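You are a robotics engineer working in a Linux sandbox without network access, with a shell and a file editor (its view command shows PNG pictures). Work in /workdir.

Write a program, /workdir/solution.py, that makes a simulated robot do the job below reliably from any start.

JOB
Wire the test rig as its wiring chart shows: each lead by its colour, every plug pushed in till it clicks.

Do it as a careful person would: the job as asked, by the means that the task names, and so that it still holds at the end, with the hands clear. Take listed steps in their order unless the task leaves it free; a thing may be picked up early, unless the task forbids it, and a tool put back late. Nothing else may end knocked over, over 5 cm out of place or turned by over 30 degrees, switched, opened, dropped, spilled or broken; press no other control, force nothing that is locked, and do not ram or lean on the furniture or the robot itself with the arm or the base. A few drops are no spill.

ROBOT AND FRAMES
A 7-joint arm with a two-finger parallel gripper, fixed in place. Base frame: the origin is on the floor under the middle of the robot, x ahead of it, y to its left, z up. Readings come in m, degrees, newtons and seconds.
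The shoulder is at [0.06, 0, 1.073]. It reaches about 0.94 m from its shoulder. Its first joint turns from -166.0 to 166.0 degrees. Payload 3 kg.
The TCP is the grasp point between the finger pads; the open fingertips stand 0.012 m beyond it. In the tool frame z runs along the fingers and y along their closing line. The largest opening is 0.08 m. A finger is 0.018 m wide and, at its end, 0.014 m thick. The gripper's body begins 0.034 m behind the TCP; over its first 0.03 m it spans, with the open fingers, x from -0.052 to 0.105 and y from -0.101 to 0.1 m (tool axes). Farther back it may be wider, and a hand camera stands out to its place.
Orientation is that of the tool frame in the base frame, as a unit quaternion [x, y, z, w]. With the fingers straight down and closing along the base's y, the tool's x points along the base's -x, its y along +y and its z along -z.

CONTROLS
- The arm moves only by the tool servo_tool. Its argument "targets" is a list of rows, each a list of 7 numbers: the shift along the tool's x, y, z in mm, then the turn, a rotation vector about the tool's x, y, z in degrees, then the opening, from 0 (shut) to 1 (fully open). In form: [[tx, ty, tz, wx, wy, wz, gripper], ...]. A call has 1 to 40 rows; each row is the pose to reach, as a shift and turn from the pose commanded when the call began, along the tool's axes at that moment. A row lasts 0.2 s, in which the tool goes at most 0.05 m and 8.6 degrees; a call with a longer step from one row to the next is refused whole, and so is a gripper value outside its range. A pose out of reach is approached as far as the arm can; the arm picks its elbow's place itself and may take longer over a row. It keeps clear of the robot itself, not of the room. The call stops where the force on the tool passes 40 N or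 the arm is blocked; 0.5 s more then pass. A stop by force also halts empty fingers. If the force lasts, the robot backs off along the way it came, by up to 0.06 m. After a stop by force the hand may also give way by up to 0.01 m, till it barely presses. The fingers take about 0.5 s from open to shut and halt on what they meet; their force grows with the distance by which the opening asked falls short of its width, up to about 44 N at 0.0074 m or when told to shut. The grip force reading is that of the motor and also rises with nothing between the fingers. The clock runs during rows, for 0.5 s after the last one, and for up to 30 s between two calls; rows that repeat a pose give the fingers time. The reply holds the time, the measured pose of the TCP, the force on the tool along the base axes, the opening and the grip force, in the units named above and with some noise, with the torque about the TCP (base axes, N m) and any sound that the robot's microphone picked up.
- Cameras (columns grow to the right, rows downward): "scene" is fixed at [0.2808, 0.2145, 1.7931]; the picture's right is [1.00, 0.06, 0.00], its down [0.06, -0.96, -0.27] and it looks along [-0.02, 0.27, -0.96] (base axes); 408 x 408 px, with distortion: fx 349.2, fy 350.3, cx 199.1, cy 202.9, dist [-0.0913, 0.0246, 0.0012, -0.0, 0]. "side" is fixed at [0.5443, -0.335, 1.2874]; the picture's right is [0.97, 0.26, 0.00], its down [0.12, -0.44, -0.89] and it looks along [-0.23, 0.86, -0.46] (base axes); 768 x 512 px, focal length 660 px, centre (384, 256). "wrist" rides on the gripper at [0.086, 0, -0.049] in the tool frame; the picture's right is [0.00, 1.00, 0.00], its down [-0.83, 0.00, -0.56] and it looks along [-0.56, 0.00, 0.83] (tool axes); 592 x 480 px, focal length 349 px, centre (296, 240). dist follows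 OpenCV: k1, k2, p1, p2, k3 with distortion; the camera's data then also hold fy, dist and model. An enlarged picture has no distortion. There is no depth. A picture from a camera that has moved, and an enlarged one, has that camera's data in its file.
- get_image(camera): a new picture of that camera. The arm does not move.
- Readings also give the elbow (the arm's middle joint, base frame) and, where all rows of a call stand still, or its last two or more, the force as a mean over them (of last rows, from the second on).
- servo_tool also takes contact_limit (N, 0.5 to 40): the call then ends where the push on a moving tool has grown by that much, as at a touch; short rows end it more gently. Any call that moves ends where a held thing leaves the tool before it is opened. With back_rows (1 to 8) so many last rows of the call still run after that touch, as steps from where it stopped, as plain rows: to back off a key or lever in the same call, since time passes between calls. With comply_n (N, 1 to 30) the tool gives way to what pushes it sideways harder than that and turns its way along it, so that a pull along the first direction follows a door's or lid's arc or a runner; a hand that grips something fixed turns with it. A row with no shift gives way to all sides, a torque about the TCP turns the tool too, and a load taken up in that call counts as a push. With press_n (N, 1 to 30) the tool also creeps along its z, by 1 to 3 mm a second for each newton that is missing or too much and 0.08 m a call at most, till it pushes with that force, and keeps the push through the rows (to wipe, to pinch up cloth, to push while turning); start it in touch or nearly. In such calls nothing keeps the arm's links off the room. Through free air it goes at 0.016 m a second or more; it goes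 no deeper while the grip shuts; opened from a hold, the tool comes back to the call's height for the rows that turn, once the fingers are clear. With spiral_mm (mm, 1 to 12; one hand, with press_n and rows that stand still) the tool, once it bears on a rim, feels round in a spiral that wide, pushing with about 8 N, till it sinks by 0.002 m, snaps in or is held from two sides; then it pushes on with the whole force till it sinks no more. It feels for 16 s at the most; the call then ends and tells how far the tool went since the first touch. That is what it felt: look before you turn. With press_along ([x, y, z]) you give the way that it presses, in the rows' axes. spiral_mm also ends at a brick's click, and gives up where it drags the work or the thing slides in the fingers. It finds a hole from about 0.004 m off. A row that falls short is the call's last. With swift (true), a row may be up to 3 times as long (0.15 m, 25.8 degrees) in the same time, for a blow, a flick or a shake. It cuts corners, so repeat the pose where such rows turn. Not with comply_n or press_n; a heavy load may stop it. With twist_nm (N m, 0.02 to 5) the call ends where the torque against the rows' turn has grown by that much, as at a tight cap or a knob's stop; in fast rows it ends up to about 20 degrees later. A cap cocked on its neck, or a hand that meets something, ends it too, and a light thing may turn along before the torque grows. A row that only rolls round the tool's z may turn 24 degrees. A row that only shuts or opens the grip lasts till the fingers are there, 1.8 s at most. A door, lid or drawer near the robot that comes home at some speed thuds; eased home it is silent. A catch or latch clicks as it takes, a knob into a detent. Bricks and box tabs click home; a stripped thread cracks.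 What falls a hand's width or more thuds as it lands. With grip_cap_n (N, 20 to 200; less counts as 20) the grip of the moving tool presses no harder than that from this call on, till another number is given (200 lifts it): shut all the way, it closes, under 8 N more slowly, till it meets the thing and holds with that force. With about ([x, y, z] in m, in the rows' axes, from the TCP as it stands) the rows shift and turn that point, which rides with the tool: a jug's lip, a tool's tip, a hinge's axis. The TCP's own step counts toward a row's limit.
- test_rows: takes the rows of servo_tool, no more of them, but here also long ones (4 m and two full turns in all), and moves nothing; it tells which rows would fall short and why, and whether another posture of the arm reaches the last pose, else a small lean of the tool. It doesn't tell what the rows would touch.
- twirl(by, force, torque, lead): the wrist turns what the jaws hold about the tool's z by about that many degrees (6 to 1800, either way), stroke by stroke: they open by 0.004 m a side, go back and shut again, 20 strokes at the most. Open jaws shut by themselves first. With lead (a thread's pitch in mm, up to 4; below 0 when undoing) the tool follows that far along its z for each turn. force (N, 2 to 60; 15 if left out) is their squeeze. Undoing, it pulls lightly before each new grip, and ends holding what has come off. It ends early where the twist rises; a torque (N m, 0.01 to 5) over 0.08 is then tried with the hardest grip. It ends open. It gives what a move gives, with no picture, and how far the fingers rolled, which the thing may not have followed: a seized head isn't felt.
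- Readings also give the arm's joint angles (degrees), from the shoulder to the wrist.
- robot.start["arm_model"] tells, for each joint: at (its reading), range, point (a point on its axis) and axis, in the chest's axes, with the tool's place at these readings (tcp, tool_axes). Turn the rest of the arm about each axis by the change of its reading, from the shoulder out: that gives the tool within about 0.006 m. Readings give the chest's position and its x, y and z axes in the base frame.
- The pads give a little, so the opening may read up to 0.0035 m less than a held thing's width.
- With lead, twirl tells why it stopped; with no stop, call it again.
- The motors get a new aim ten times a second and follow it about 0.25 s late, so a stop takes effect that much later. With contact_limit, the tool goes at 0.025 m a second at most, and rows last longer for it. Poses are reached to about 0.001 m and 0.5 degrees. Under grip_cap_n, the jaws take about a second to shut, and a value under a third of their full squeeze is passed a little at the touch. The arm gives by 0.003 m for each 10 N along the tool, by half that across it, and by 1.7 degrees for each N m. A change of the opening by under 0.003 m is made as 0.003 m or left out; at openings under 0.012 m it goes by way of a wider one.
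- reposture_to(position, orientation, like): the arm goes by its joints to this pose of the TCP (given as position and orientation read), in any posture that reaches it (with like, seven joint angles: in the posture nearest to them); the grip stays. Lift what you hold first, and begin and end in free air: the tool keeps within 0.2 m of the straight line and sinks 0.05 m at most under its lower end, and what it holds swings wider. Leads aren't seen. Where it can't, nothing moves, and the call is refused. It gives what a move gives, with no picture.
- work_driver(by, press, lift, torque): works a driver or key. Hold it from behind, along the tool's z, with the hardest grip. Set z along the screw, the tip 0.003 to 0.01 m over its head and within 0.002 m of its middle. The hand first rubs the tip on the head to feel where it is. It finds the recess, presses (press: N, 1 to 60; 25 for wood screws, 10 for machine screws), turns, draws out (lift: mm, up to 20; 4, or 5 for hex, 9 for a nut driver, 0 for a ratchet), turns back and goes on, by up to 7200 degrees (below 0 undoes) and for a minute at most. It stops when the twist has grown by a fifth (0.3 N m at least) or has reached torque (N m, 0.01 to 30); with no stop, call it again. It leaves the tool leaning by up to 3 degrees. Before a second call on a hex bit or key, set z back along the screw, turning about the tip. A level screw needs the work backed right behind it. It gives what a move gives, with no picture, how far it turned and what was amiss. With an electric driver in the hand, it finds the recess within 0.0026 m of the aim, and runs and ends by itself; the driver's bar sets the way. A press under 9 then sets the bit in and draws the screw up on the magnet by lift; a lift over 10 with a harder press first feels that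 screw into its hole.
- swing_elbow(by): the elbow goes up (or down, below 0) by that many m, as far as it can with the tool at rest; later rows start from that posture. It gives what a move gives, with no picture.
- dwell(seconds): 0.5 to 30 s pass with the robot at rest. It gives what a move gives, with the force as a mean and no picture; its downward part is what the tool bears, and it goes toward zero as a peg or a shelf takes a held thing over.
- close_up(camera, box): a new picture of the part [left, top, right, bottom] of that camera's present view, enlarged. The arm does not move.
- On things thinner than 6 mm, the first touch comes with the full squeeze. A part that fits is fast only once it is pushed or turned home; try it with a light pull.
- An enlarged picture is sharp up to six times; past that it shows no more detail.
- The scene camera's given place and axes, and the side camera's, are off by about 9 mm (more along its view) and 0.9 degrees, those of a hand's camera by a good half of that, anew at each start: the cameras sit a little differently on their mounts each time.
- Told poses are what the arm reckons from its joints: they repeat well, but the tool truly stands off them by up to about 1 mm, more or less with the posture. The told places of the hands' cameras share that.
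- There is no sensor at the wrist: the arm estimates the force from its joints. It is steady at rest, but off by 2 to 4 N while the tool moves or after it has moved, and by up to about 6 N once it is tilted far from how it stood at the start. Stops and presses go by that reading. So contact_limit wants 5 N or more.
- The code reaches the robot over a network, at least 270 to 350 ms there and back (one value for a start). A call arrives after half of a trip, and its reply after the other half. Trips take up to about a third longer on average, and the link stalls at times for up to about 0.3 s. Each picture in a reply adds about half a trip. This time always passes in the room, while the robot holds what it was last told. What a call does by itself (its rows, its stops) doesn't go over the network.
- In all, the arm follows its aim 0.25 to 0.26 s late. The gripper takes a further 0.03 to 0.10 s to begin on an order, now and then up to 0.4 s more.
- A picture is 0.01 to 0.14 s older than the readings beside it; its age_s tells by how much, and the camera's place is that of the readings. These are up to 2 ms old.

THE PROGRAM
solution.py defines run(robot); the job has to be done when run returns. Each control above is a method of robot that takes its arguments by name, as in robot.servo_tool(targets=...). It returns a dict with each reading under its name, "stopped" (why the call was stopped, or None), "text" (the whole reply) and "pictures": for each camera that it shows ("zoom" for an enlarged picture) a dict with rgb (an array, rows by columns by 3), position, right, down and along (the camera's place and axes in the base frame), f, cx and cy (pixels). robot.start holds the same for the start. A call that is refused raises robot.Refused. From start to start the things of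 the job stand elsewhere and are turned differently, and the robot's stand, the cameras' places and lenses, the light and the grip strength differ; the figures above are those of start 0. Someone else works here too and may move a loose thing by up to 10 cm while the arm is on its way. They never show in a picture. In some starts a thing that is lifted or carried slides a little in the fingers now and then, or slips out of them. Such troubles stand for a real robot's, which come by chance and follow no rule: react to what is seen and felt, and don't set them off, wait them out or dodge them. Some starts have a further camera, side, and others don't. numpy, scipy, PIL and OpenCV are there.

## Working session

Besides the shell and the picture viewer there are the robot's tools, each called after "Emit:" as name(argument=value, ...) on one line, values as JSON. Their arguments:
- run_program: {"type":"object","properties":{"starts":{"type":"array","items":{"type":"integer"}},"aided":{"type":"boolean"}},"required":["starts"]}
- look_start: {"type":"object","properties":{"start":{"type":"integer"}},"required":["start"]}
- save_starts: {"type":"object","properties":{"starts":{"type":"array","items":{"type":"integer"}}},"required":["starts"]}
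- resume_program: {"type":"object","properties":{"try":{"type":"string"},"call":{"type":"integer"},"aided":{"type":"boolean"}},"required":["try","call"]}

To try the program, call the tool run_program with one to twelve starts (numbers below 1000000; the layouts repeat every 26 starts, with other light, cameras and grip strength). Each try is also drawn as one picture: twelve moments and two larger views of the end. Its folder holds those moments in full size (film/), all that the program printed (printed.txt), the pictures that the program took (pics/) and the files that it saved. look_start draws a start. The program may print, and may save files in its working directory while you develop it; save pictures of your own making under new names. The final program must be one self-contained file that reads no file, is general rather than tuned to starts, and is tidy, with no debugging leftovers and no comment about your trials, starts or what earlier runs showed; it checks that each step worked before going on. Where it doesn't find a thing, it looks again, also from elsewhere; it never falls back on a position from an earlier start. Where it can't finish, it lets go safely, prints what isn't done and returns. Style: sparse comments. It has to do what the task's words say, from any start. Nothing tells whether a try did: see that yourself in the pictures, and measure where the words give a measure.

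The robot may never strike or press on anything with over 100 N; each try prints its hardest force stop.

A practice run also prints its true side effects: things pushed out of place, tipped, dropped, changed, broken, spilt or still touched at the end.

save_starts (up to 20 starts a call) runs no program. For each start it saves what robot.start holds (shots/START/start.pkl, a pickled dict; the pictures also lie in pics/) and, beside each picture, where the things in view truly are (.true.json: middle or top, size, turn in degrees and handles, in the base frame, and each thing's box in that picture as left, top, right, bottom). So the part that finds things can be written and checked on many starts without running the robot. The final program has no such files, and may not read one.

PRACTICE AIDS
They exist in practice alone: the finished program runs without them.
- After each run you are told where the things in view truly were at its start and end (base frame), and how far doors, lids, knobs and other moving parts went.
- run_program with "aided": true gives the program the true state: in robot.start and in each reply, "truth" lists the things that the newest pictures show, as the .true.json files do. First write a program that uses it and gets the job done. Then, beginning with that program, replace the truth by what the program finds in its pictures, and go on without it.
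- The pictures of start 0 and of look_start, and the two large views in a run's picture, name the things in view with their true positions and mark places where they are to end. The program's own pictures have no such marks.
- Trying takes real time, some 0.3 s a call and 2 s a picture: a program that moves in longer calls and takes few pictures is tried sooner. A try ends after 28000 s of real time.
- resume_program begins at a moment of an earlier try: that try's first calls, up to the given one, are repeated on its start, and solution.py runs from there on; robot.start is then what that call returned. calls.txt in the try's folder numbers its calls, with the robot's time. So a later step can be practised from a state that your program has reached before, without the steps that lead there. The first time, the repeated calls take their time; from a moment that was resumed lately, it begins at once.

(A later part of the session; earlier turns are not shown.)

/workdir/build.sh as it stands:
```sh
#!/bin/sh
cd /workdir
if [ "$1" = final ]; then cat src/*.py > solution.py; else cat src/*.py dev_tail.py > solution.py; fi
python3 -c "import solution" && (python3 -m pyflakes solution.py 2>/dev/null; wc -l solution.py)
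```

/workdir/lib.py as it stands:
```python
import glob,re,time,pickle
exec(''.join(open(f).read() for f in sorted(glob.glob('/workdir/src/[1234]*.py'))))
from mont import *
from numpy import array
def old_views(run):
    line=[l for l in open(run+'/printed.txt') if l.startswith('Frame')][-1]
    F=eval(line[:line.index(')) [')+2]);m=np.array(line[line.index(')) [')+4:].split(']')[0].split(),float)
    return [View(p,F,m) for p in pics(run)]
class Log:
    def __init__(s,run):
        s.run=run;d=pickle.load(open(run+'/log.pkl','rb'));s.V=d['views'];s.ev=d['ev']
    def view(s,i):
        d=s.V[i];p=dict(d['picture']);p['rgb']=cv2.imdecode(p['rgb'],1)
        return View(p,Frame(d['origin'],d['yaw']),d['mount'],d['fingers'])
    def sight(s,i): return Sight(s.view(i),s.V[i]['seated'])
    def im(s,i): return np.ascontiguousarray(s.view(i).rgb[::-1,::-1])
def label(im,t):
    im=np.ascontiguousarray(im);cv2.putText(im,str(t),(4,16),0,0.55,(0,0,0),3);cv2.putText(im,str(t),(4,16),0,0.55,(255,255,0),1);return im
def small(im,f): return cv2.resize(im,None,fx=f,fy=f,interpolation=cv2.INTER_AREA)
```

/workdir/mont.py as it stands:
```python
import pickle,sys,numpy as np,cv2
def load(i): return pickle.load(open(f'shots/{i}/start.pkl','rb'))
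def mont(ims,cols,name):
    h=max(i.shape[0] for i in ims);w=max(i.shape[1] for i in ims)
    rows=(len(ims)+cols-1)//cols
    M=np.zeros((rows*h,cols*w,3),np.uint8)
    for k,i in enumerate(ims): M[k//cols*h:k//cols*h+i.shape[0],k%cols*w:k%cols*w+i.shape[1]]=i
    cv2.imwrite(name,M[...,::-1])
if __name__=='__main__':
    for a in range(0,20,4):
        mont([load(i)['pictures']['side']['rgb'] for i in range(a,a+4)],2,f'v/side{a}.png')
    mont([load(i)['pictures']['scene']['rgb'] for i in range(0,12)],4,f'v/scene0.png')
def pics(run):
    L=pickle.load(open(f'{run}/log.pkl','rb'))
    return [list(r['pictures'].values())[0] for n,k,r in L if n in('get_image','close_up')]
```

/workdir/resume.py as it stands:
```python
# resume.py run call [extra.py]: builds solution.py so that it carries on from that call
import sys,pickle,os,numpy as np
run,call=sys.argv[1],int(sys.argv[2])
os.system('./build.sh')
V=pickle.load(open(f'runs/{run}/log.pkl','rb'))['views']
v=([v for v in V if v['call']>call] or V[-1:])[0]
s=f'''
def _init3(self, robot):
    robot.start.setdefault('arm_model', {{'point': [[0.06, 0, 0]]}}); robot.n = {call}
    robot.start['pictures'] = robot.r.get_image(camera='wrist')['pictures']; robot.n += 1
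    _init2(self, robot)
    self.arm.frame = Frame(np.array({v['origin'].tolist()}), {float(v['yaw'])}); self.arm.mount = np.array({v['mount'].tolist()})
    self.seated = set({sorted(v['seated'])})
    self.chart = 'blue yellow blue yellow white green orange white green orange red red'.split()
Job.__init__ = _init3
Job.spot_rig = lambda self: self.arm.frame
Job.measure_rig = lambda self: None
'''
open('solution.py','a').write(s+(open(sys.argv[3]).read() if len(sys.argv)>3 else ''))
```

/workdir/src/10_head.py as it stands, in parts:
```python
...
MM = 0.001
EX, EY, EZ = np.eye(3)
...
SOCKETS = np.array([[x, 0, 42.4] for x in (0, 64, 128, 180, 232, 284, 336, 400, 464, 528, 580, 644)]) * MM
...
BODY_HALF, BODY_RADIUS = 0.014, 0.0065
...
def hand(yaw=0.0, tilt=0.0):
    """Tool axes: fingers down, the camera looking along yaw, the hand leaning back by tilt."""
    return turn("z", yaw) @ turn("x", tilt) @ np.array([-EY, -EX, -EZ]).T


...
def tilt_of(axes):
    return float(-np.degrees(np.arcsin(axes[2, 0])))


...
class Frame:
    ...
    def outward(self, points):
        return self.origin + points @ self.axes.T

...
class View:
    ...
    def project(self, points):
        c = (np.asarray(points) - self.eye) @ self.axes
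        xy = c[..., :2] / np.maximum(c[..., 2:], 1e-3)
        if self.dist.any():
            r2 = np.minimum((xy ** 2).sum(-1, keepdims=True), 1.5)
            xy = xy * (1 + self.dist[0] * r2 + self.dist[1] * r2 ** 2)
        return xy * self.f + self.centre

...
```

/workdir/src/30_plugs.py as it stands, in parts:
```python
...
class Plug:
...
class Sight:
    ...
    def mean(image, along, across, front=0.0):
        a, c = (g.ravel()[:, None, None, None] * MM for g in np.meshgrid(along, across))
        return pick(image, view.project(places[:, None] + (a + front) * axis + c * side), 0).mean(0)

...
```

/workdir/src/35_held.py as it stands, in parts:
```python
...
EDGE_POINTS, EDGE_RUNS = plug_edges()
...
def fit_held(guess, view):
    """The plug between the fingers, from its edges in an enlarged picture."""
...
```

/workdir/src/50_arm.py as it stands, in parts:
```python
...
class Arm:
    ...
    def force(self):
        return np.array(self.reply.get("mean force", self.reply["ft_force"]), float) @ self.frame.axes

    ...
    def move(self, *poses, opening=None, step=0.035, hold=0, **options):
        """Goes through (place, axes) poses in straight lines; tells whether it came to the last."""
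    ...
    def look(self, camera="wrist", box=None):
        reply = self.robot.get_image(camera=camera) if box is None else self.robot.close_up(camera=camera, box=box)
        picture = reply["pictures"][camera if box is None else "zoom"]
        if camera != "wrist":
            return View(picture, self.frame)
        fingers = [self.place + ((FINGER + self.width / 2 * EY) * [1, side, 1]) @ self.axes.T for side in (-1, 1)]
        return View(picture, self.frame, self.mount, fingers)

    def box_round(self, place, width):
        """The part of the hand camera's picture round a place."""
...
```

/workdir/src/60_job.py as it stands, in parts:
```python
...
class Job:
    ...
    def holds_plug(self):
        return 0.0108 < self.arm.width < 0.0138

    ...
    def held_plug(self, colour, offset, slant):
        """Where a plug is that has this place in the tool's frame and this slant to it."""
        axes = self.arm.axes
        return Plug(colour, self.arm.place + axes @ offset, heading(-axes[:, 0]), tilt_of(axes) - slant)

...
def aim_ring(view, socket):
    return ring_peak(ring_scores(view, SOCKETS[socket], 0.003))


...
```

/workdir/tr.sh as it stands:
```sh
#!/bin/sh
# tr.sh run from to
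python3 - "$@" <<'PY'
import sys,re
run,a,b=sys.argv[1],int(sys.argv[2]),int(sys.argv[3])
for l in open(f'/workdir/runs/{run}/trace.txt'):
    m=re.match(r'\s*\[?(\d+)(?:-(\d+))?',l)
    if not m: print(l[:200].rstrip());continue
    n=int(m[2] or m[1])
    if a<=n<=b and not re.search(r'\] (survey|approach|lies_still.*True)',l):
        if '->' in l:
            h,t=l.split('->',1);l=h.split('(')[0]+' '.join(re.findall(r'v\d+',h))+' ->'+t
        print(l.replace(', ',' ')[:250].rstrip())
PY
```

```bash
cd /workdir; cat > ends.py <<'EOF'
from lib import *
import sys
R=sorted(glob.glob(f'runs/{sys.argv[1]}_*'))
mont([label(Log(r).im(-1)[130:400],r[5:]) for r in R],3 if len(R)>4 else 2,'v/a.png')
for r in R:
    L=Log(r)
    S=[e[3][1] for e in L.ev if e[0]=='seat_of']
    print(r[5:],''.join(s['colour'][0] for s in S),'y',[round(float(s['place'][1]*1000+14),1) for s in S],'min s',round(min(s['score'] for s in S),2) if S else None)
    H=[e[3][1]['score'] for e in L.ev if e[0]=='fit_held'];A=[e[3] for e in L.ev if e[0]=='aim_ring']
    print('   held',len(H),np.round(sorted(H)[:3],2),'ring',np.round(sorted(a[1] for a in A)[:3],2),(np.array([a[0] for a in A]).mean(0)*1000).round(1),(np.array([a[0] for a in A]).std(0)*1000).round(1))
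EOF
python3 ends.py 009; ./tr.sh 009_start21 40 52;  ./tr.sh 009_start21 354 366; ./tr.sh 009_start36 100 112; ./tr.sh 009_start36 158 185; ./tr.sh 009_start36 315 335
```

```text
009_start16 bybywgowgorr y [0.5, 0.0, 0.8, 0.0, 0.0, 2.2, 0.5, -0.5, -0.8, -0.8, -0.5, 0.0] min s 0.47
   held 13 [0.49 0.51 0.57] ring [0.58 0.6  0.62] [-0.1  0.   0.1] [0.2 0.  0.2]
009_start19 bybywgowgorr y [0.2, -0.2, 1.2, -0.5, -0.2, 1.5, 0.5, 0.0, 0.2, -1.0, -0.8, 0.5] min s 0.49
   held 12 [0.51 0.55 0.56] ring [0.67 0.68 0.72] [ 0.1  0.  -0. ] [0.2 0.  0.1]
009_start21 bybywgowgorr y [-1.0, -1.2, 1.0, 0.2, -0.8, -0.5, 0.5, -1.0, 0.2, 0.5, 0.2, 1.5] min s 0.35
   held 15 [0.39 0.39 0.39] ring [0.46 0.63 0.69] [ 0.   0.  -0.3] [0.2 0.  0.3]
009_start36 bybywgowgorr y [0.5, -0.2, 0.5, 0.5, 0.2, 0.2, 0.5, -0.2, 0.8, 0.0, -0.5, -0.5] min s 0.51
   held 17 [0.38 0.39 0.43] ring [0.56 0.58 0.65] [-0.2  0.   0.2] [0.2 0.  0.2]
[38-40] next_plug  -> (<red [676.3 -60.3 6.5] yaw -24.0 pitch 0.0 s 1.00> 11)
[44-44] place_plug v15 v16 -> <red [676.0 -59.2 7.5] yaw -23.2 pitch 0.0 s 1.00>
[44-44] plan v15 v16 -> <G [674.0 -63.8 15.4] yaw -23 tilt 21 open 26  cost 0.45>
   45 t84 approach [674.0 -63.3 109.9] F [-1.8 1.1 0.6] w 79.6
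[46-46] plan v15 v16 v17 -> <G [673.9 -63.8 15.4] yaw -23 tilt 21 open 26  cost 0.45>
   47 t87 take [665.4 -84.1 71.4] F [-1.2 -0.0 -1.1] w 25.8
   48 t88 take [669.8 -73.8 42.8] F [-0.6 0.3 -0.9] w 25.8
   49 t90 take [673.2 -66.2 22.5] F [-1.2 -1.2 0.4] w 25.8
   50 t92 take [673.2 -63.8 15.8] F [0.2 -0.2 -0.6] w 25.8
   51 t93 take [673.5 -63.9 16.2] F [-0.7 0.1 -0.8] w 11.9
[46-51] take  -> True
   52 t99 carry [644.2 -64.2 49.8] F [0.4 -1.4 0.3] w 11.9
[51-52] carry  -> True
[352-354] next_plug  -> (<blue [117.6 -120.9 6.5] yaw -66.0 pitch 0.0 s 0.99> 2)
[358-358] place_plug v95 v96 -> <blue [116.8 -121.6 9.0] yaw -61.8 pitch -6.0 s 0.86>
[358-358] plan v95 v96 -> <G [114.6 -122.8 13.9] yaw -62 tilt 6 open 26  cost 0.00>
   359 t753 approach [114.5 -122.6 110.3] F [-1.6 -0.9 -0.5] w 79.9
[360-360] plan v95 v96 v97 -> <G [114.5 -122.6 13.9] yaw -62 tilt 6 open 26  cost 0.42>
   361 t756 take [109.2 -125.2 73.4] F [-0.3 -0.8 0.0] w 26.2
   362 t757 take [111.5 -124.3 43.4] F [0.4 -0.7 -0.5] w 26.2
   363 t759 take [113.8 -123.3 21.8] F [0.8 -0.8 -0.2] w 26.2
   364 t760 take [114.5 -122.9 13.2] F [0.2 -0.8 -0.7] w 26.2
   365 t762 take [114.5 -122.8 13.3] F [0.2 -0.9 -0.5] w 12.2
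[360-365] take  -> True
   366 t770 carry [128.9 -63.6 51.3] F [-0.7 -0.8 -0.3] w 12.2
[365-366] carry  -> True
[98-100] next_plug  -> (<red [570.1 -67.7 6.5] yaw 0.0 pitch 0.0 s 1.00> 10)
[104-104] place_plug v28 v29 -> <red [570.0 -67.0 7.0] yaw 1.1 pitch -0.3 s 1.00>
[104-104] plan v28 v29 -> <G [570.1 -70.6 14.6] yaw 1 tilt 12 open 26  cost 0.03>
   105 t270 approach [569.8 -70.4 109.9] F [1.5 1.1 0.4] w 79.9
[106-106] plan v28 v29 v30 -> <G [570.0 -70.6 14.6] yaw 1 tilt 12 open 26  cost 0.05>
   107 t273 take [569.8 -82.9 72.7] F [-0.1 2.6 0.9] w 26.4
   108 t274 take [570.1 -77.5 43.6] F [0.2 1.1 0.9] w 26.4
   109 t276 take [569.9 -72.4 22.7] F [0.7 1.3 1.2] w 26.4
   110 t278 take [569.3 -70.9 14.5] F [0.6 2.3 1.9] w 26.4
   111 t279 take [569.3 -70.9 14.5] F [0.6 2.2 1.9] w 12.5
[106-111] take  -> True
   112 t285 carry [580.1 -63.9 51.7] F [-0.2 0.7 0.9] w 12.5
[111-112] carry  -> True
[154-158] next_plug  -> (<orange [514.1 -59.6 6.5] yaw 30.0 pitch 0.0 s 1.00> 9)
[162-162] place_plug v44 v45 -> <orange [513.3 -61.9 9.5] yaw 26.3 pitch -7.3 s 0.99>
[162-162] plan v44 v45 -> <G [514.7 -64.6 14.6] yaw 26 tilt 12 open 26  cost 0.37>
   163 t379 approach [514.9 -64.5 110.3] F [1.0 0.9 -0.5] w 79.9
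[164-164] plan v44 v45 v46 -> <G [514.6 -64.6 14.6] yaw 26 tilt 12 open 26  cost 0.40>
   165 t381 take [519.5 -75.4 73.2] F [-0.3 1.3 0.8] w 26.4
   166 t382 take [517.6 -69.9 43.5] F [0.6 1.1 1.5] w 26.4
   167 t384 take [515.0 -65.9 22.1] F [0.4 1.0 0.6] w 26.4
   168 t386 take [514.8 -65.0 14.7] F [0.1 -0.1 -0.1] w 26.4
   169 t387 take [514.8 -65.0 14.7] F [0.1 0.0 -0.2] w 12.5
[164-169] take  -> True
   170 t393 carry [527.5 -64.0 49.9] F [1.0 1.5 1.2] w 12.5
[169-170] carry  -> True
[171-171] fit_held v47 -> <white [528.9 -58.9 50.5] yaw 0.5 pitch -9.5 s 0.39>
[170-171] insert  -> False
   172 t397 lay_down [527.5 -60.0 18.2] F [0.1 1.7 0.9] w 12.5
[171-172] lay_down  -> None
[158-172] connect  -> False
   173 t399 let_go [527.6 -60.1 18.2] F [0.1 1.6 1.0] w 22.4
   174 t401 let_go [527.7 -88.7 105.3] F [0.4 1.1 0.0] w 22.4
[174-178] next_plug  -> (<orange [526.8 -50.5 6.5] yaw 18.0 pitch 0.0 s 1.00> 9)
[182-182] place_plug v50 v51 -> <orange [526.2 -53.2 9.1] yaw 14.2 pitch -6.2 s 0.99>
[182-182] plan v50 v51 -> <G [526.8 -55.5 13.9] yaw 14 tilt 6 open 26  cost 0.01>
   183 t417 approach [527.0 -55.7 109.9] F [0.5 2.3 -0.5] w 79.9
[184-184] plan v50 v51 v52 -> <G [526.8 -55.6 13.9] yaw 14 tilt 6 open 26  cost 0.02>
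   185 t420 take [527.7 -61.4 73.0] F [0.2 1.0 0.0] w 26.1
[313-315] next_plug  -> (<yellow [141.7 -96.9 6.5] yaw -36.0 pitch 0.0 s 1.00> 3)
[319-319] place_plug v84 v85 -> <yellow [141.5 -97.1 8.2] yaw -34.6 pitch 1.5 s 0.97>
[319-319] plan v84 v85 -> <G [139.6 -99.9 14.6] yaw -35 tilt 12 open 26  cost 0.07>
   320 t743 approach [139.2 -99.4 110.0] F [0.3 0.9 -0.4] w 79.9
[321-321] plan v84 v85 v86 -> <G [139.5 -99.9 14.6] yaw -35 tilt 12 open 26  cost 0.05>
   322 t746 take [133.2 -110.3 73.1] F [0.4 1.9 0.5] w 26.4
   323 t747 take [136.3 -104.2 44.4] F [0.5 0.8 -0.1] w 26.4
   324 t749 take [138.9 -101.1 22.0] F [1.1 1.0 1.3] w 26.4
   325 t750 take [139.6 -99.9 15.0] F [1.8 1.2 0.4] w 26.4
   326 t752 take [139.4 -99.8 15.3] F [2.1 1.5 0.3] w 12.5
[321-326] take  -> True
   327 t759 carry [180.2 -64.0 53.3] F [0.7 -1.0 0.8] w 12.5
[326-327] carry  -> True
[328-328] fit_held v87 -> <white [180.6 -58.5 51.7] yaw 1.0 pitch -32.1 s 0.43>
[327-328] insert  -> False
   329 t764 lay_down [164.5 -60.5 17.9] F [0.6 1.1 2.1] w 12.5
[328-329] lay_down  -> None
[315-329] connect  -> False
   330 t766 let_go [164.5 -60.5 18.0] F [0.6 1.1 2.1] w 22.4
   331 t768 let_go [165.0 -78.7 108.1] F [-0.4 0.6 -1.8] w 22.4
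[331-333] next_plug  -> (<yellow [164.8 -52.8 6.5] yaw -24.0 pitch 0.0 s 1.00> 3)
```

View /workdir/v/a.png

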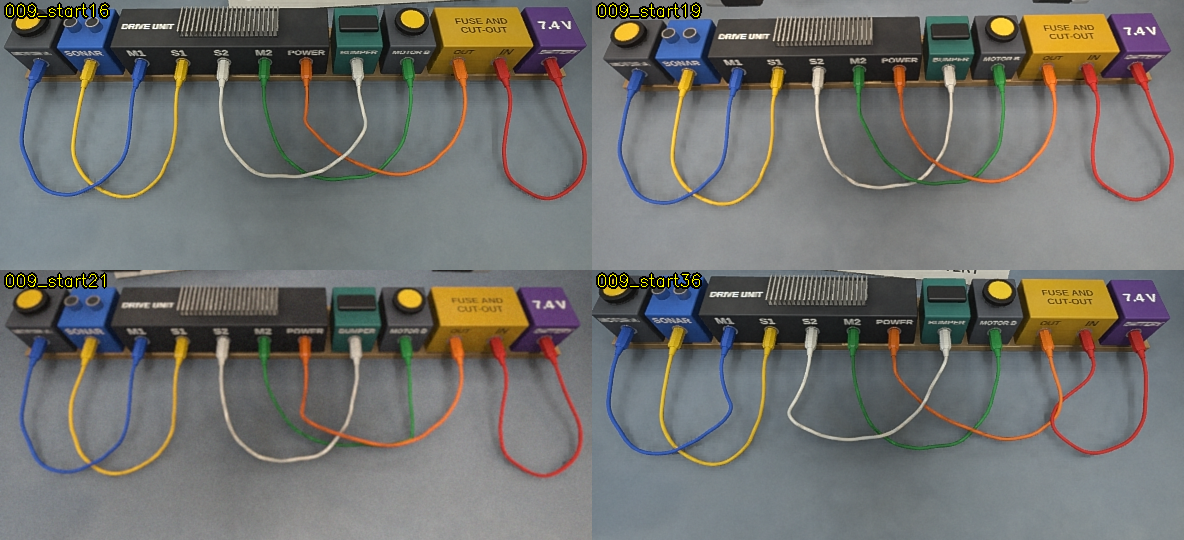

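```bash
cd /workdir; cat > held.py <<'EOF'
from lib import *
import sys
ims=[]
for r in sorted(glob.glob(f'runs/{sys.argv[1]}_*')):
    L=Log(r)
    for j,(n,c,a,res) in enumerate(L.ev):
        if n!='fit_held': continue
        g=Plug(**a[0][1]);p=Plug(**res[1]);i=a[1][1]
        nxt=[e for e in L.ev[j+1:] if e[0] in('push_home','insert')][0]
        if p.colour!=g.colour or abs(p.pitch-g.pitch)>6 or np.linalg.norm(p.place-g.place)>0.0035 or not nxt[3] or p.score<0.4:
            v=L.view(i);im=v.rgb.copy()
            for u in v.project(p.outward(EDGE_POINTS)): cv2.circle(im,tuple(u.round().astype(int)),1,(0,255,255),-1)
            ims.append(label(im[::-1,::-1][40:440,150:440],f'{r[14:]} v{i} c{c}'))
            print(r[5:],i,c,g.colour,p.colour,((p.place-g.place)*1000).round(1),round(p.pitch-g.pitch,1),round(p.score,2),'tilt',round(tilt_of(L.V[i]['axes'])),nxt[0],nxt[3])
mont(ims[:18],6,'v/a.png')
EOF
python3 held.py 009
```

```text
009_start16 18 53 green green [ 0.4  1.6 -1.3] -0.4 0.51 tilt 13 push_home False
009_start21 18 53 red white [-0.2  1.7  5.1] -26.1 0.39 tilt 21 insert False
009_start21 59 209 orange orange [-0.3  3.4 -2. ] 1.7 0.5 tilt 13 push_home True
009_start21 77 281 yellow yellow [-0.1 -0.6  0.4] -4.2 0.67 tilt 10 push_home False
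009_start21 83 309 yellow yellow [-1.3  0.3  0.8] 1.9 0.39 tilt 13 push_home True
009_start21 98 367 blue white [-0.4 15.3  2.7] -29.6 0.39 tilt 13 insert False
009_start36 13 33 green green [ 0.2  2.  -0.9] 0.6 0.54 tilt 13 push_home False
009_start36 14 41 green green [-0.1  0.1 -0.1] 0.6 0.54 tilt 13 push_home False
009_start36 31 113 red white [0.7 1.3 6.4] -29.5 0.38 tilt 13 insert False
009_start36 47 171 orange white [1.4 1.  5.3] -9.4 0.39 tilt 20 insert False
009_start36 87 328 yellow white [0.3 2.2 5.8] -32.3 0.43 tilt 11 insert False
```

View /workdir/v/a.png

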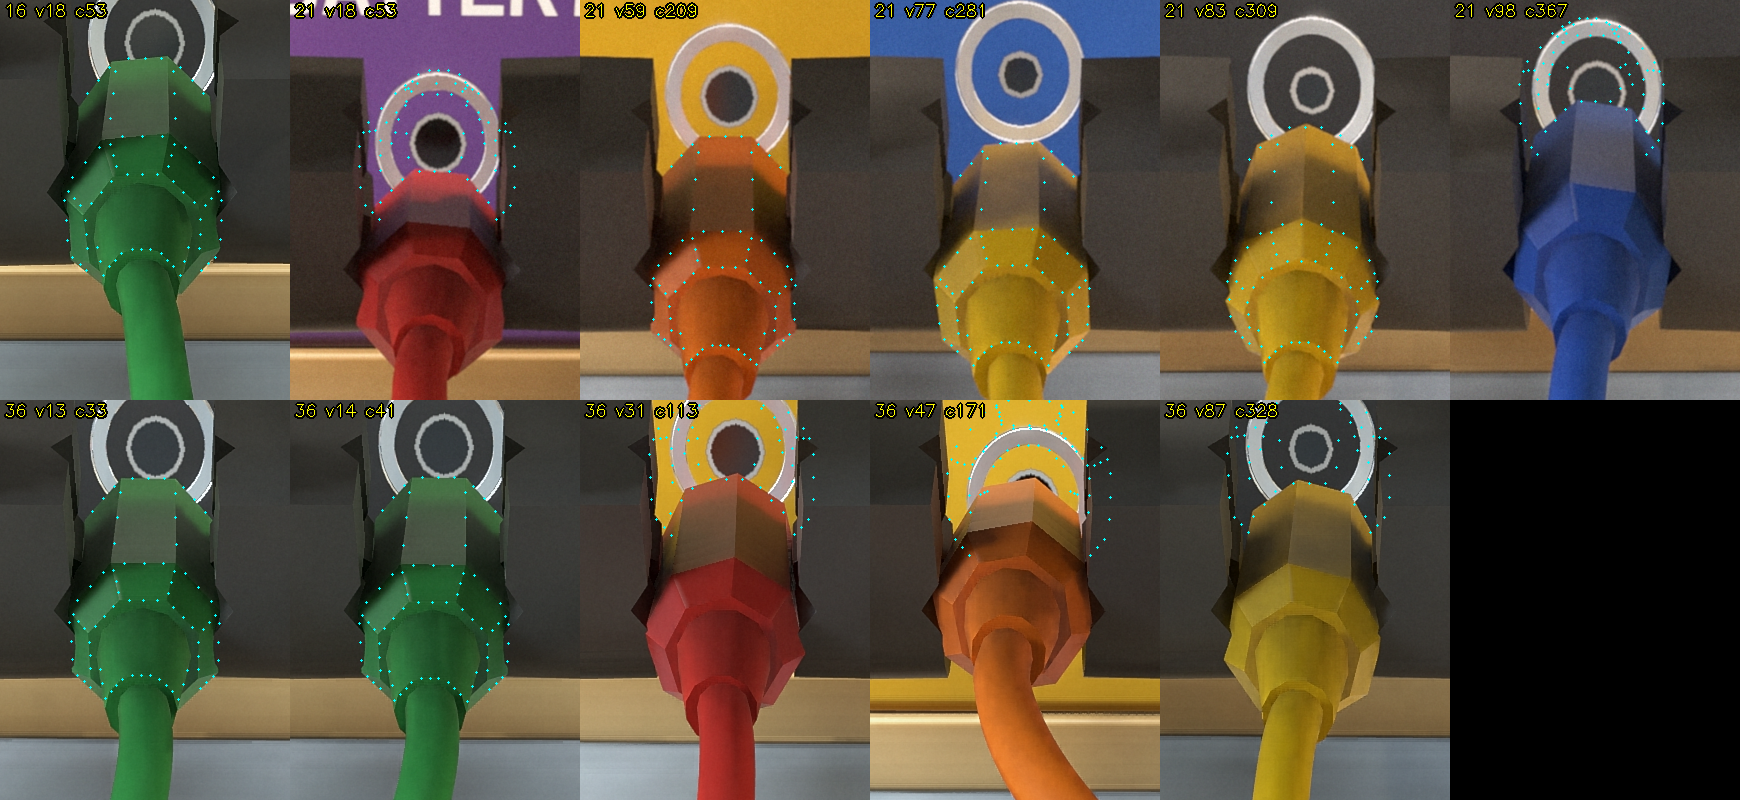

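```bash
cd /workdir; f(){ ./tr.sh $@ | grep -v "push_home  ->\|insert  ->"; echo; }; f 009_start16 53 68; f 009_start36 33 56; f 009_start21 281 295; grep -v "get_image\|close_up" runs/009_start36/calls.txt | sed -n 21,26p | cut -c1-500
```

```text
[53-53] fit_held v18 -> <green [283.8 -58.8 44.7] yaw 0.5 pitch -0.1 s 0.51>
[53-53] aim_ring v18 -> ([-0.1 0.0 0.1] 0.6606313)
   54 t117 insert [284.2 -32.6 49.7] F [-0.2 -1.2 -1.2] w 12.2
   55 t120 push_home [283.7 -25.5 49.6] F [1.0 -7.2 0.2] w 12.2
   56 t131 push_home [283.1 -21.5 51.0] F [-0.2 -10.5 -0.8] w 12.2  stopped in row 5: it sank and bears again or is h
   57 t140 push_home [283.2 -20.3 51.1] F [-0.7 -7.9 0.9] w 12.2  stopped in row 5: it sank and bears again or is h
   58 t144 push_home [283.2 -20.2 51.1] F [0.7 -1.7 1.6] w 12.2  stopped in row 16: the force on the tool changed b
   59 t147 insert [283.7 -44.2 51.6] F [0.3 0.8 -0.8] w 12.2
   60 t148 insert [283.7 -63.5 51.5] F [-1.1 1.1 -0.1] w 12.2
[61-61] fit_held v19 -> <green [283.7 -57.8 44.0] yaw 0.0 pitch 0.2 s 0.49>
[61-61] aim_ring v19 -> ([-0.1 0.0 0.2] 0.6613788)
   62 t152 insert [284.1 -33.6 49.6] F [1.8 -0.3 0.2] w 12.2
   63 t155 push_home [283.9 -26.8 49.8] F [0.6 -0.4 0.7] w 12.2  stopped in row 10: the force on the tool changed b
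   64 t165 push_home [283.2 -23.7 51.7] F [1.1 -8.2 -0.4] w 12.2  stopped in row 5: it sank and bears again or is h
   65 t183 push_home [283.4 -22.9 50.8] F [1.1 -8.1 0.5] w 12.2
   66 t188 push_home [283.2 -18.8 50.9] F [0.7 -28.9 4.1] w 12.2 snap
[40-66] connect  -> True
   67 t190 let_go [283.2 -18.4 50.0] F [0.2 1.0 0.5] w 22.2
   68 t192 let_go [283.7 -19.6 111.1] F [-0.2 -0.5 -1.3] w 22.2

[33-33] fit_held v13 -> <green [284.1 -59.0 43.6] yaw 0.1 pitch 0.9 s 0.54>
[33-33] aim_ring v13 -> ([-0.1 0.0 0.3] 0.69470507)
   34 t59 insert [284.1 -33.0 50.4] F [-1.1 -0.7 -1.8] w 11.9
   35 t62 push_home [283.6 -25.8 51.0] F [-0.1 -5.1 -0.5] w 11.9
   36 t70 push_home [284.4 -22.2 51.9] F [-1.3 -8.6 -0.5] w 11.9  stopped in row 5: it sank and bears again or is h
   37 t85 push_home [283.9 -21.2 53.2] F [-0.8 -9.6 -1.6] w 11.9  stopped in row 5: it sank and bears again or is h
   38 t89 push_home [283.9 -21.2 53.2] F [-0.7 -1.6 -0.2] w 11.9  stopped in row 16: the force on the tool changed b
   39 t92 insert [284.3 -44.4 52.5] F [-2.2 2.8 0.4] w 11.9
   40 t93 insert [284.0 -64.1 50.9] F [-0.5 1.3 -1.2] w 11.9
[41-41] fit_held v14 -> <green [284.1 -58.3 42.8] yaw -0.1 pitch 1.9 s 0.54>
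[41-41] aim_ring v14 -> ([-0.2 0.0 0.4] 0.7127107)
   42 t97 insert [284.3 -33.1 50.3] F [-0.5 -0.5 -2.7] w 11.9
   43 t99 push_home [283.7 -25.5 50.3] F [0.5 -5.6 -0.1] w 11.9
   44 t108 push_home [284.6 -19.6 51.3] F [-0.8 -9.1 -2.1] w 11.9  stopped in row 5: it sank and bears again or is h
   45 t117 push_home [284.3 -19.1 52.0] F [-0.0 -8.4 -1.4] w 11.9  stopped in row 5: it sank and bears again or is h
   46 t120 push_home [284.2 -19.0 52.0] F [1.8 -4.3 -0.6] w 11.9  stopped in row 16: the force on the tool changed b
   47 t123 insert [284.1 -43.9 53.0] F [-1.3 2.6 -2.1] w 11.9
   48 t124 insert [284.1 -64.2 51.0] F [-0.6 1.0 -1.7] w 11.9
[49-49] fit_held v15 -> <green [284.2 -55.0 42.7] yaw -0.1 pitch 2.8 s 0.50>
[49-49] aim_ring v15 -> ([-0.3 0.0 0.2] 0.6834332)
   50 t128 insert [283.5 -36.3 51.7] F [0.2 -0.2 -0.9] w 11.9
   51 t131 push_home [283.7 -28.6 51.5] F [1.5 -1.0 -0.1] w 11.9  stopped in row 9: the force on the tool changed by
   52 t148 push_home [283.4 -24.8 49.7] F [0.7 -7.1 0.0] w 11.9
   53 t165 push_home [283.9 -23.3 55.1] F [-0.5 -7.0 -0.8] w 11.6
   54 t170 push_home [283.9 -18.6 53.9] F [2.0 -22.7 2.3] w 11.6 snap
[20-54] connect  -> True
   55 t171 let_go [283.6 -18.2 53.0] F [-0.4 0.2 -0.1] w 21.8
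   56 t173 let_go [283.9 -22.8 109.3] F [-0.8 1.1 -0.6] w 21.8

[281-281] fit_held v77 -> <yellow [64.3 -61.9 44.4] yaw -0.2 pitch -4.5 s 0.67>
[281-281] aim_ring v77 -> ([0.2 0.0 -0.9] 0.8563259)
   282 t588 insert [64.0 -35.5 49.1] F [-1.6 -1.0 -0.6] w 11.9
   283 t590 push_home [64.3 -27.0 48.3] F [1.1 -5.8 -3.3] w 11.9
   284 t595 push_home [64.3 -20.3 48.9] F [0.3 -12.9 -1.7] w 11.9  stopped in row 5: it sank and bears again or is h
   285 t604 push_home [64.3 -19.7 50.9] F [-0.5 -10.5 -0.9] w 11.9  stopped in row 5: it sank and bears again or is h
   286 t608 push_home [64.1 -19.6 50.9] F [1.4 -5.0 -1.7] w 11.9  stopped in row 15: the force on the tool changed b
   287 t611 insert [64.3 -47.0 50.7] F [-0.1 -1.3 -1.5] w 11.9
   288 t612 insert [65.5 -63.2 51.9] F [1.3 0.3 -3.0] w 11.9
[289-289] fit_held v78 -> <yellow [64.3 -61.2 43.6] yaw 0.3 pitch -4.6 s 0.67>
[289-289] aim_ring v78 -> ([0.1 0.0 -0.6] 0.8504961)
   290 t616 insert [65.4 -34.2 49.3] F [-0.5 -1.9 -1.8] w 11.9
   291 t619 push_home [64.5 -27.3 49.7] F [-0.1 -4.2 0.1] w 11.9
   292 t624 push_home [64.0 -16.5 50.8] F [-0.1 -13.2 0.8] w 11.9 snap stopped in row 5: it sank and bears again or is h
[268-292] connect  -> True
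   293 t626 let_go [64.0 -16.5 50.8] F [-0.8 -1.9 -0.1] w 21.8
   294 t627 let_go [62.7 -29.1 107.6] F [-0.4 -0.0 -2.7] w 21.8

35 61.8 s servo_tool
36 70.4 s servo_tool
37 85.3 s servo_tool
38 89.2 s servo_tool
39 91.6 s servo_tool
40 92.8 s servo_tool
```

```bash
cd /workdir && cat > /tmp/x.py <<'EOF'
def _run(robot):
    job=Job(robot);arm=job.arm;arm.opening=0
    socket,colour,pin=5,'green',0.0095
    offset,slant=np.array([-0.002,0,0.008]),12
    stand_off = arm.place, arm.axes
    for mode,dz,dx in (('plain',0,0),('plain',-1,0),('plain',1,0),('plain',0,1),('press',0,0),('press',1,0),('comply',0,0),('comply',1,0),('presscomply',0,0),('presscomply',1,0),('plain',-2,0),('plain',0,0)):
        view = arm.look(box=arm.box_round(arm.place + 0.002 * arm.axes[:, 2], 200))
        plug = fit_held(job.held_plug(colour, offset, slant), view)
        offset, slant = (plug.place - arm.place) @ arm.axes, tilt_of(arm.axes) - plug.pitch
        shift, score = aim_ring(view, socket)
        axes = hand(0, slant)
        home = SOCKETS[socket] + shift - BODY_HALF * EY - axes @ offset
        h=home+np.array([dx,0,dz])*MM
        arm.move((h - (pin + 0.016) * EY, axes), (h - (pin + 0.004) * EY, axes), contact_limit=7)
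        arm.heard.clear();o=[]
        def rec(): o.append(f'{((arm.place-home)*1000).round(1).tolist()}{arm.force.round(0).astype(int).tolist()}'.replace(' ','')+('S' if arm.clicked else ''))
        rec()
        arm.move((h-0.004*EY,axes),step=0.001);rec()
        if mode in('plain','comply'):
            for d in (0,2,3.5,5):
                if mode=='plain': arm.move((h+d*MM*EY,axes),step=0.001)
                else: arm.move((arm.place*[1,0,1]+(h[1]+d*MM)*EY,arm.axes),step=0.001,comply_n=2)
                rec()
                if arm.clicked or arm.force[1]<-30: break
        else:
            for f in (16,24,32):
                arm.move(hold=6,press_n=f,press_along=(EY@arm.axes).tolist(),**({'comply_n':2} if 'comply' in mode else {}));rec()
                if arm.clicked: break
        print(mode,dz,dx,(offset*1000).round(1),round(slant,1),*o)
        arm.move((arm.place * [1, 0, 1] + (home[1] - pin - 0.012) * EY, arm.axes), step=0.002);print('  out',arm.reply.get('heard'),arm.reply['stopped'])
        arm.move(stand_off,step=0.01)
        if not job.holds_plug(): break
EOF
python3 resume.py 009_start36 32 /tmp/x.py; for s in 16 19 21 36; do echo $s; grep -h "  .* push_home" runs/009_start$s/trace.txt | grep -B1 snap | grep -v "^--" | awk '{$2="";$3="";print}' | sed 's/stopped in row//; s/, / /g' | cut -c1-75 | paste - - | head -7; done
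```

```text
1284 solution.py
16
35   [463.7 -18.5 49.5] F [0.7 -2.4 0.6] w 12.2  10: the force on the tool 	36   [463.7 -11.0 50.2] F [1.3 -8.6 0.4] w 12.2 snap  5: it sank and bears 
65   [283.4 -22.9 50.8] F [1.1 -8.1 0.5] w 12.2	66   [283.2 -18.8 50.9] F [0.7 -28.9 4.1] w 12.2 snap
87   [527.8 -25.8 50.9] F [0.6 -3.9 0.3] w 12.2	88   [528.2 -18.6 51.0] F [0.7 -10.8 1.6] w 12.2 snap  5: it sank and bears
123   [336.3 -23.2 50.2] F [2.3 -5.2 2.5] w 12.2	124   [336.3 -17.0 50.2] F [0.7 -9.8 1.0] w 12.2 snap  5: it sank and bears
145   [580.0 -23.5 49.7] F [-0.6 -0.7 1.0] w 12.2  10: the force on the too	146   [579.8 -17.4 50.0] F [1.0 -10.6 2.2] w 12.2 snap  5: it sank and bear
165   [643.9 -25.2 50.0] F [1.2 -3.0 -0.9] w 12.2  9: the force on the tool	166   [644.1 -17.4 50.0] F [-0.3 -8.8 1.1] w 12.2 snap  5: it sank and bear
187   [232.2 -28.5 51.3] F [1.2 -1.6 -0.1] w 12.2  10: the force on the too	188   [232.0 -18.2 52.0] F [1.7 -11.8 0.8] w 12.2 snap  5: it sank and bear
19
37   [579.9 -21.0 50.7] F [-0.6 -5.7 -0.8] w 12.2	38   [579.8 -16.7 50.0] F [0.2 -23.3 4.1] w 12.2 snap
57   [643.8 -24.8 50.3] F [-0.3 -3.7 -0.4] w 12.2	58   [644.1 -18.5 50.4] F [-1.1 -9.9 0.5] w 12.2 snap  5: it sank and bears
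79   [232.0 -21.1 49.1] F [-0.2 -1.9 -1.3] w 12.2	80   [232.3 -11.1 49.1] F [0.2 -7.0 -1.6] w 12.2 snap  5: it sank and bears
99   [399.8 -28.5 50.1] F [-1.3 -0.3 -2.0] w 12.2	100   [399.7 -18.1 50.3] F [-0.2 -6.2 -0.3] w 12.2 snap  5: it sank and bea
121   [463.8 -24.2 50.6] F [-0.5 0.4 0.0] w 12.2	122   [463.9 -17.4 50.7] F [0.5 -8.1 0.7] w 12.2 snap  5: it sank and bears
157   [284.1 -23.9 49.8] F [-0.4 -2.4 0.5] w 12.2	158   [284.2 -17.2 49.7] F [0.4 -6.9 0.8] w 12.2 snap  5: it sank and bears
179   [528.2 -21.0 52.8] F [-0.6 -1.3 0.7] w 12.0	180   [528.3 -14.1 52.9] F [-0.7 -7.6 0.3] w 12.0 snap  5: it sank and bear
21
35   [579.9 -24.5 49.9] F [-2.4 -4.8 -1.1] w 11.9	36   [579.6 -17.6 50.5] F [-0.8 -11.9 0.7] w 11.9 snap  5: it sank and bear
73   [644.1 -24.4 50.3] F [-2.9 -4.1 -3.0] w 11.9	74   [644.1 -17.3 50.4] F [-2.1 -11.0 -0.9] w 11.9 snap  5: it sank and bea
95   [232.1 -26.1 49.3] F [-3.1 -3.5 -1.8] w 11.9	96   [232.0 -15.6 49.7] F [-0.3 -9.7 -0.3] w 11.9 snap  5: it sank and bear
131   [400.2 -28.2 50.3] F [-0.7 -4.3 0.1] w 12.2	132   [400.2 -17.3 50.8] F [0.0 -10.2 0.2] w 12.2 snap  5: it sank and bear
153   [283.8 -23.5 47.4] F [0.6 -5.6 -1.4] w 12.2	154   [284.3 -17.6 46.6] F [-0.0 -10.2 -1.1] w 12.2 snap  5: it sank and be
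189   [463.9 -24.8 50.5] F [-1.5 -4.8 -3.1] w 11.9	190   [464.0 -17.7 50.7] F [0.2 -12.6 -0.4] w 11.9 snap  5: it sank and bea
211   [528.3 -26.4 50.8] F [-2.9 -4.5 -2.8] w 11.9	212   [527.7 -18.0 51.1] F [-0.9 -11.5 -1.3] w 11.9 snap  5: it sank and be
36
53   [283.9 -23.3 55.1] F [-0.5 -7.0 -0.8] w 11.6	54   [283.9 -18.6 53.9] F [2.0 -22.7 2.3] w 11.6 snap
73   [464.0 -23.7 50.4] F [1.9 -4.5 -0.4] w 11.9	74   [464.3 -17.5 50.5] F [1.3 -11.0 -0.1] w 12.2 snap  5: it sank and bear
95   [644.3 -25.1 50.4] F [0.2 -5.5 0.2] w 11.9	96   [644.4 -18.3 51.3] F [-0.1 -11.8 0.4] w 11.9 snap  5: it sank and bear
133   [580.3 -24.2 50.1] F [0.8 -3.3 -0.1] w 12.2	134   [580.3 -18.5 49.9] F [0.1 -9.5 0.9] w 12.2 snap  5: it sank and bears
194   [528.5 -21.7 48.0] F [-0.1 -7.8 -0.5] w 12.2	195   [527.1 -17.6 48.5] F [-1.5 -8.2 -1.4] w 12.2 snap  5: it sank and bea
232   [334.3 -20.6 50.1] F [0.1 -7.1 -0.6] w 11.9	233   [334.2 -16.5 50.3] F [2.5 -5.6 3.2] w 11.9 snap  22: the force on the
254   [400.0 -28.5 50.0] F [0.9 -3.2 -1.4] w 11.9	255   [399.8 -18.1 50.1] F [1.1 -9.7 1.1] w 11.9 snap  5: it sank and bears
```

Emit:
resume_program(try="009_start36", call=32, aided=true)

```text
start 36: the program ran to its end; ended at 241 s after 87 calls; force stops 0; side effects: rig green a is still touched; picture: runs/010_start36/film.png
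truly, at the start (base frame, m): blue lead middle [0.575, 0.483, 0.743]; blue plug middle [0.672, 0.512, 0.746], turned -88.0 degrees; blue plug middle [0.674, 0.46, 0.746], turned -88.0 degrees; yellow lead middle [0.544, 0.399, 0.743]; yellow plug middle [0.652, 0.411, 0.746], turned -93.0 degrees; yellow plug middle [0.634, 0.373, 0.746], turned -90.0 degrees; white lead middle [0.584, 0.304, 0.743]; white plug middle [0.688, 0.309, 0.746], turned -100.0 degrees; white plug middle [0.675, 0.259, 0.746], turned -102.0 degrees; green lead middle [0.535, 0.136, 0.743]; green plug middle [0.628, 0.175, 0.746], turned -82.0 degrees; green plug middle [0.635, 0.123, 0.746], turned -82.0 degrees; orange lead middle [0.566, -0.014, 0.744]; orange plug middle [0.665, 0.034, 0.746], turned -73.0 degrees; orange plug middle [0.657, -0.023, 0.747], turned -76.0 degrees; red lead middle [0.58, -0.094, 0.744]
truly, at the end (base frame, m): blue lead middle [0.575, 0.483, 0.743]; blue plug middle [0.672, 0.512, 0.746], turned -88.0 degrees; blue plug middle [0.674, 0.46, 0.746], turned -88.0 degrees; yellow lead middle [0.544, 0.399, 0.743]; yellow plug middle [0.652, 0.411, 0.746], turned -93.0 degrees; yellow plug middle [0.634, 0.373, 0.746], turned -90.0 degrees; white lead middle [0.584, 0.304, 0.743]; white plug middle [0.688, 0.309, 0.746], turned -100.0 degrees; white plug middle [0.675, 0.259, 0.746], turned -102.0 degrees; green lead middle [0.579, 0.201, 0.756]; green plug middle [0.684, 0.22, 0.783], turned -90.0 degrees; green plug middle [0.654, 0.117, 0.747], turned -128.0 degrees; orange lead middle [0.566, -0.014, 0.744]; orange plug middle [0.665, 0.034, 0.746], turned -73.0 degrees; orange plug middle [0.657, -0.023, 0.747], turned -76.0 degrees; red lead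 middle [0.58, -0.094, 0.744]
plain 0 0 [-3.1  0.1  8.8] 11.8 [0.2,-13.4,0.2][0,0,-2] [-0.0,-6.4,0.2][1,-8,1] [-0.2,-4.1,0.3][3,-18,4] [-0.0,0.4,0.1][2,-21,6]S
  out pop None
plain -1 0 [-3.5 -0.3  9.4] 13.1 [-0.1,-13.9,-1.5][0,0,-1] [0.1,-6.3,-0.8][2,-7,0] [-0.1,-4.0,-1.0][3,-16,2] [0.4,0.9,-0.7][4,-19,4]S
  out pop None
plain 1 0 [-3.6 -0.1  9.3] 13.1 [-0.5,-13.8,0.8][-1,0,-1] [-0.1,-5.7,0.3][1,-7,1] [-0.3,-3.9,0.3][0,-12,1] [0.0,0.8,0.2][1,-19,0]S
  out pop None
plain 0 1 [-3.   0.2  9.5] 15.1 [0.8,-13.8,-0.9][0,0,0] [-0.0,-6.5,-0.7][-1,-6,1] [-0.1,-4.6,-0.5][0,-15,1] [-0.1,0.5,-0.7][-1,-20,3]S
  out pop None
press 0 0 [-3.4 -0.2  8.9] 15.1 [0.3,-13.6,0.2][-1,1,-1] [0.1,-5.2,-0.1][1,-6,-1] [0.2,-4.3,0.2][1,-14,1] [0.1,0.7,-0.1][3,-19,3]S
  out pop None
press 1 0 [-3.1  0.   9.1] 15.0 [0.0,-14.1,0.5][-1,0,0] [0.1,-6.0,0.4][1,-7,-1] [0.3,-3.9,0.4][2,-14,2] [0.1,0.6,0.4][2,-19,3]S
  out pop None
comply 0 0 [-3.2  0.1  9. ] 16.5 [0.5,-14.8,-0.3][-1,0,-2] [-0.3,-6.3,-0.2][-2,-5,-2] [-0.4,-4.3,-0.1][0,-15,2] [-0.2,0.8,-0.3][0,-20,3]S
  out pop None
comply 1 0 [-3.  0.  9.] 16.4 [0.5,-13.6,1.2][0,0,-1] [-0.2,-6.3,0.2][1,-7,-2] [-0.0,-3.8,0.3][3,-16,2] [-0.0,-1.2,0.3][3,-16,2] [-0.1,0.8,0.5][4,-19,3]S
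  out pop None
presscomply 0 0 [-3.4 -0.2  9. ] 17.0 [-0.0,-12.0,-0.3][0,0,-1] [0.2,-5.4,-0.4][1,-9,0] [0.2,-3.8,-0.2][2,-14,0] [0.3,0.8,-0.1][1,-19,2]S
  out pop None
presscomply 1 0 [-2.9  0.   9.2] 17.5 [0.5,-13.9,0.8][0,0,-1] [-0.2,-6.4,0.2][1,-7,-2] [-0.0,-4.4,0.3][2,-14,0] [0.1,0.4,0.2][3,-18,0]S
  out pop None
plain -2 0 [-3.1 -0.3  9.3] 18.6 [0.0,-14.2,-2.6][0,-1,-1] [0.1,-6.2,-1.8][2,-7,1] [0.3,-4.4,-1.8][3,-15,3] [0.1,0.6,-1.7][3,-21,4]S
  out pop None
plain 0 0 [-3.2  0.1  9.2] 14.9 [-0.3,-13.8,0.3][1,1,-2] [-0.3,-5.9,-0.2][1,-7,0] [-0.2,-3.8,-0.2][3,-16,2] [0.0,-1.1,-0.2][4,-17,2] [0.2,0.8,-0.4][3,-17,3]S
  out pop None
seated 0 tows {} fails cpu 18 real 345
```

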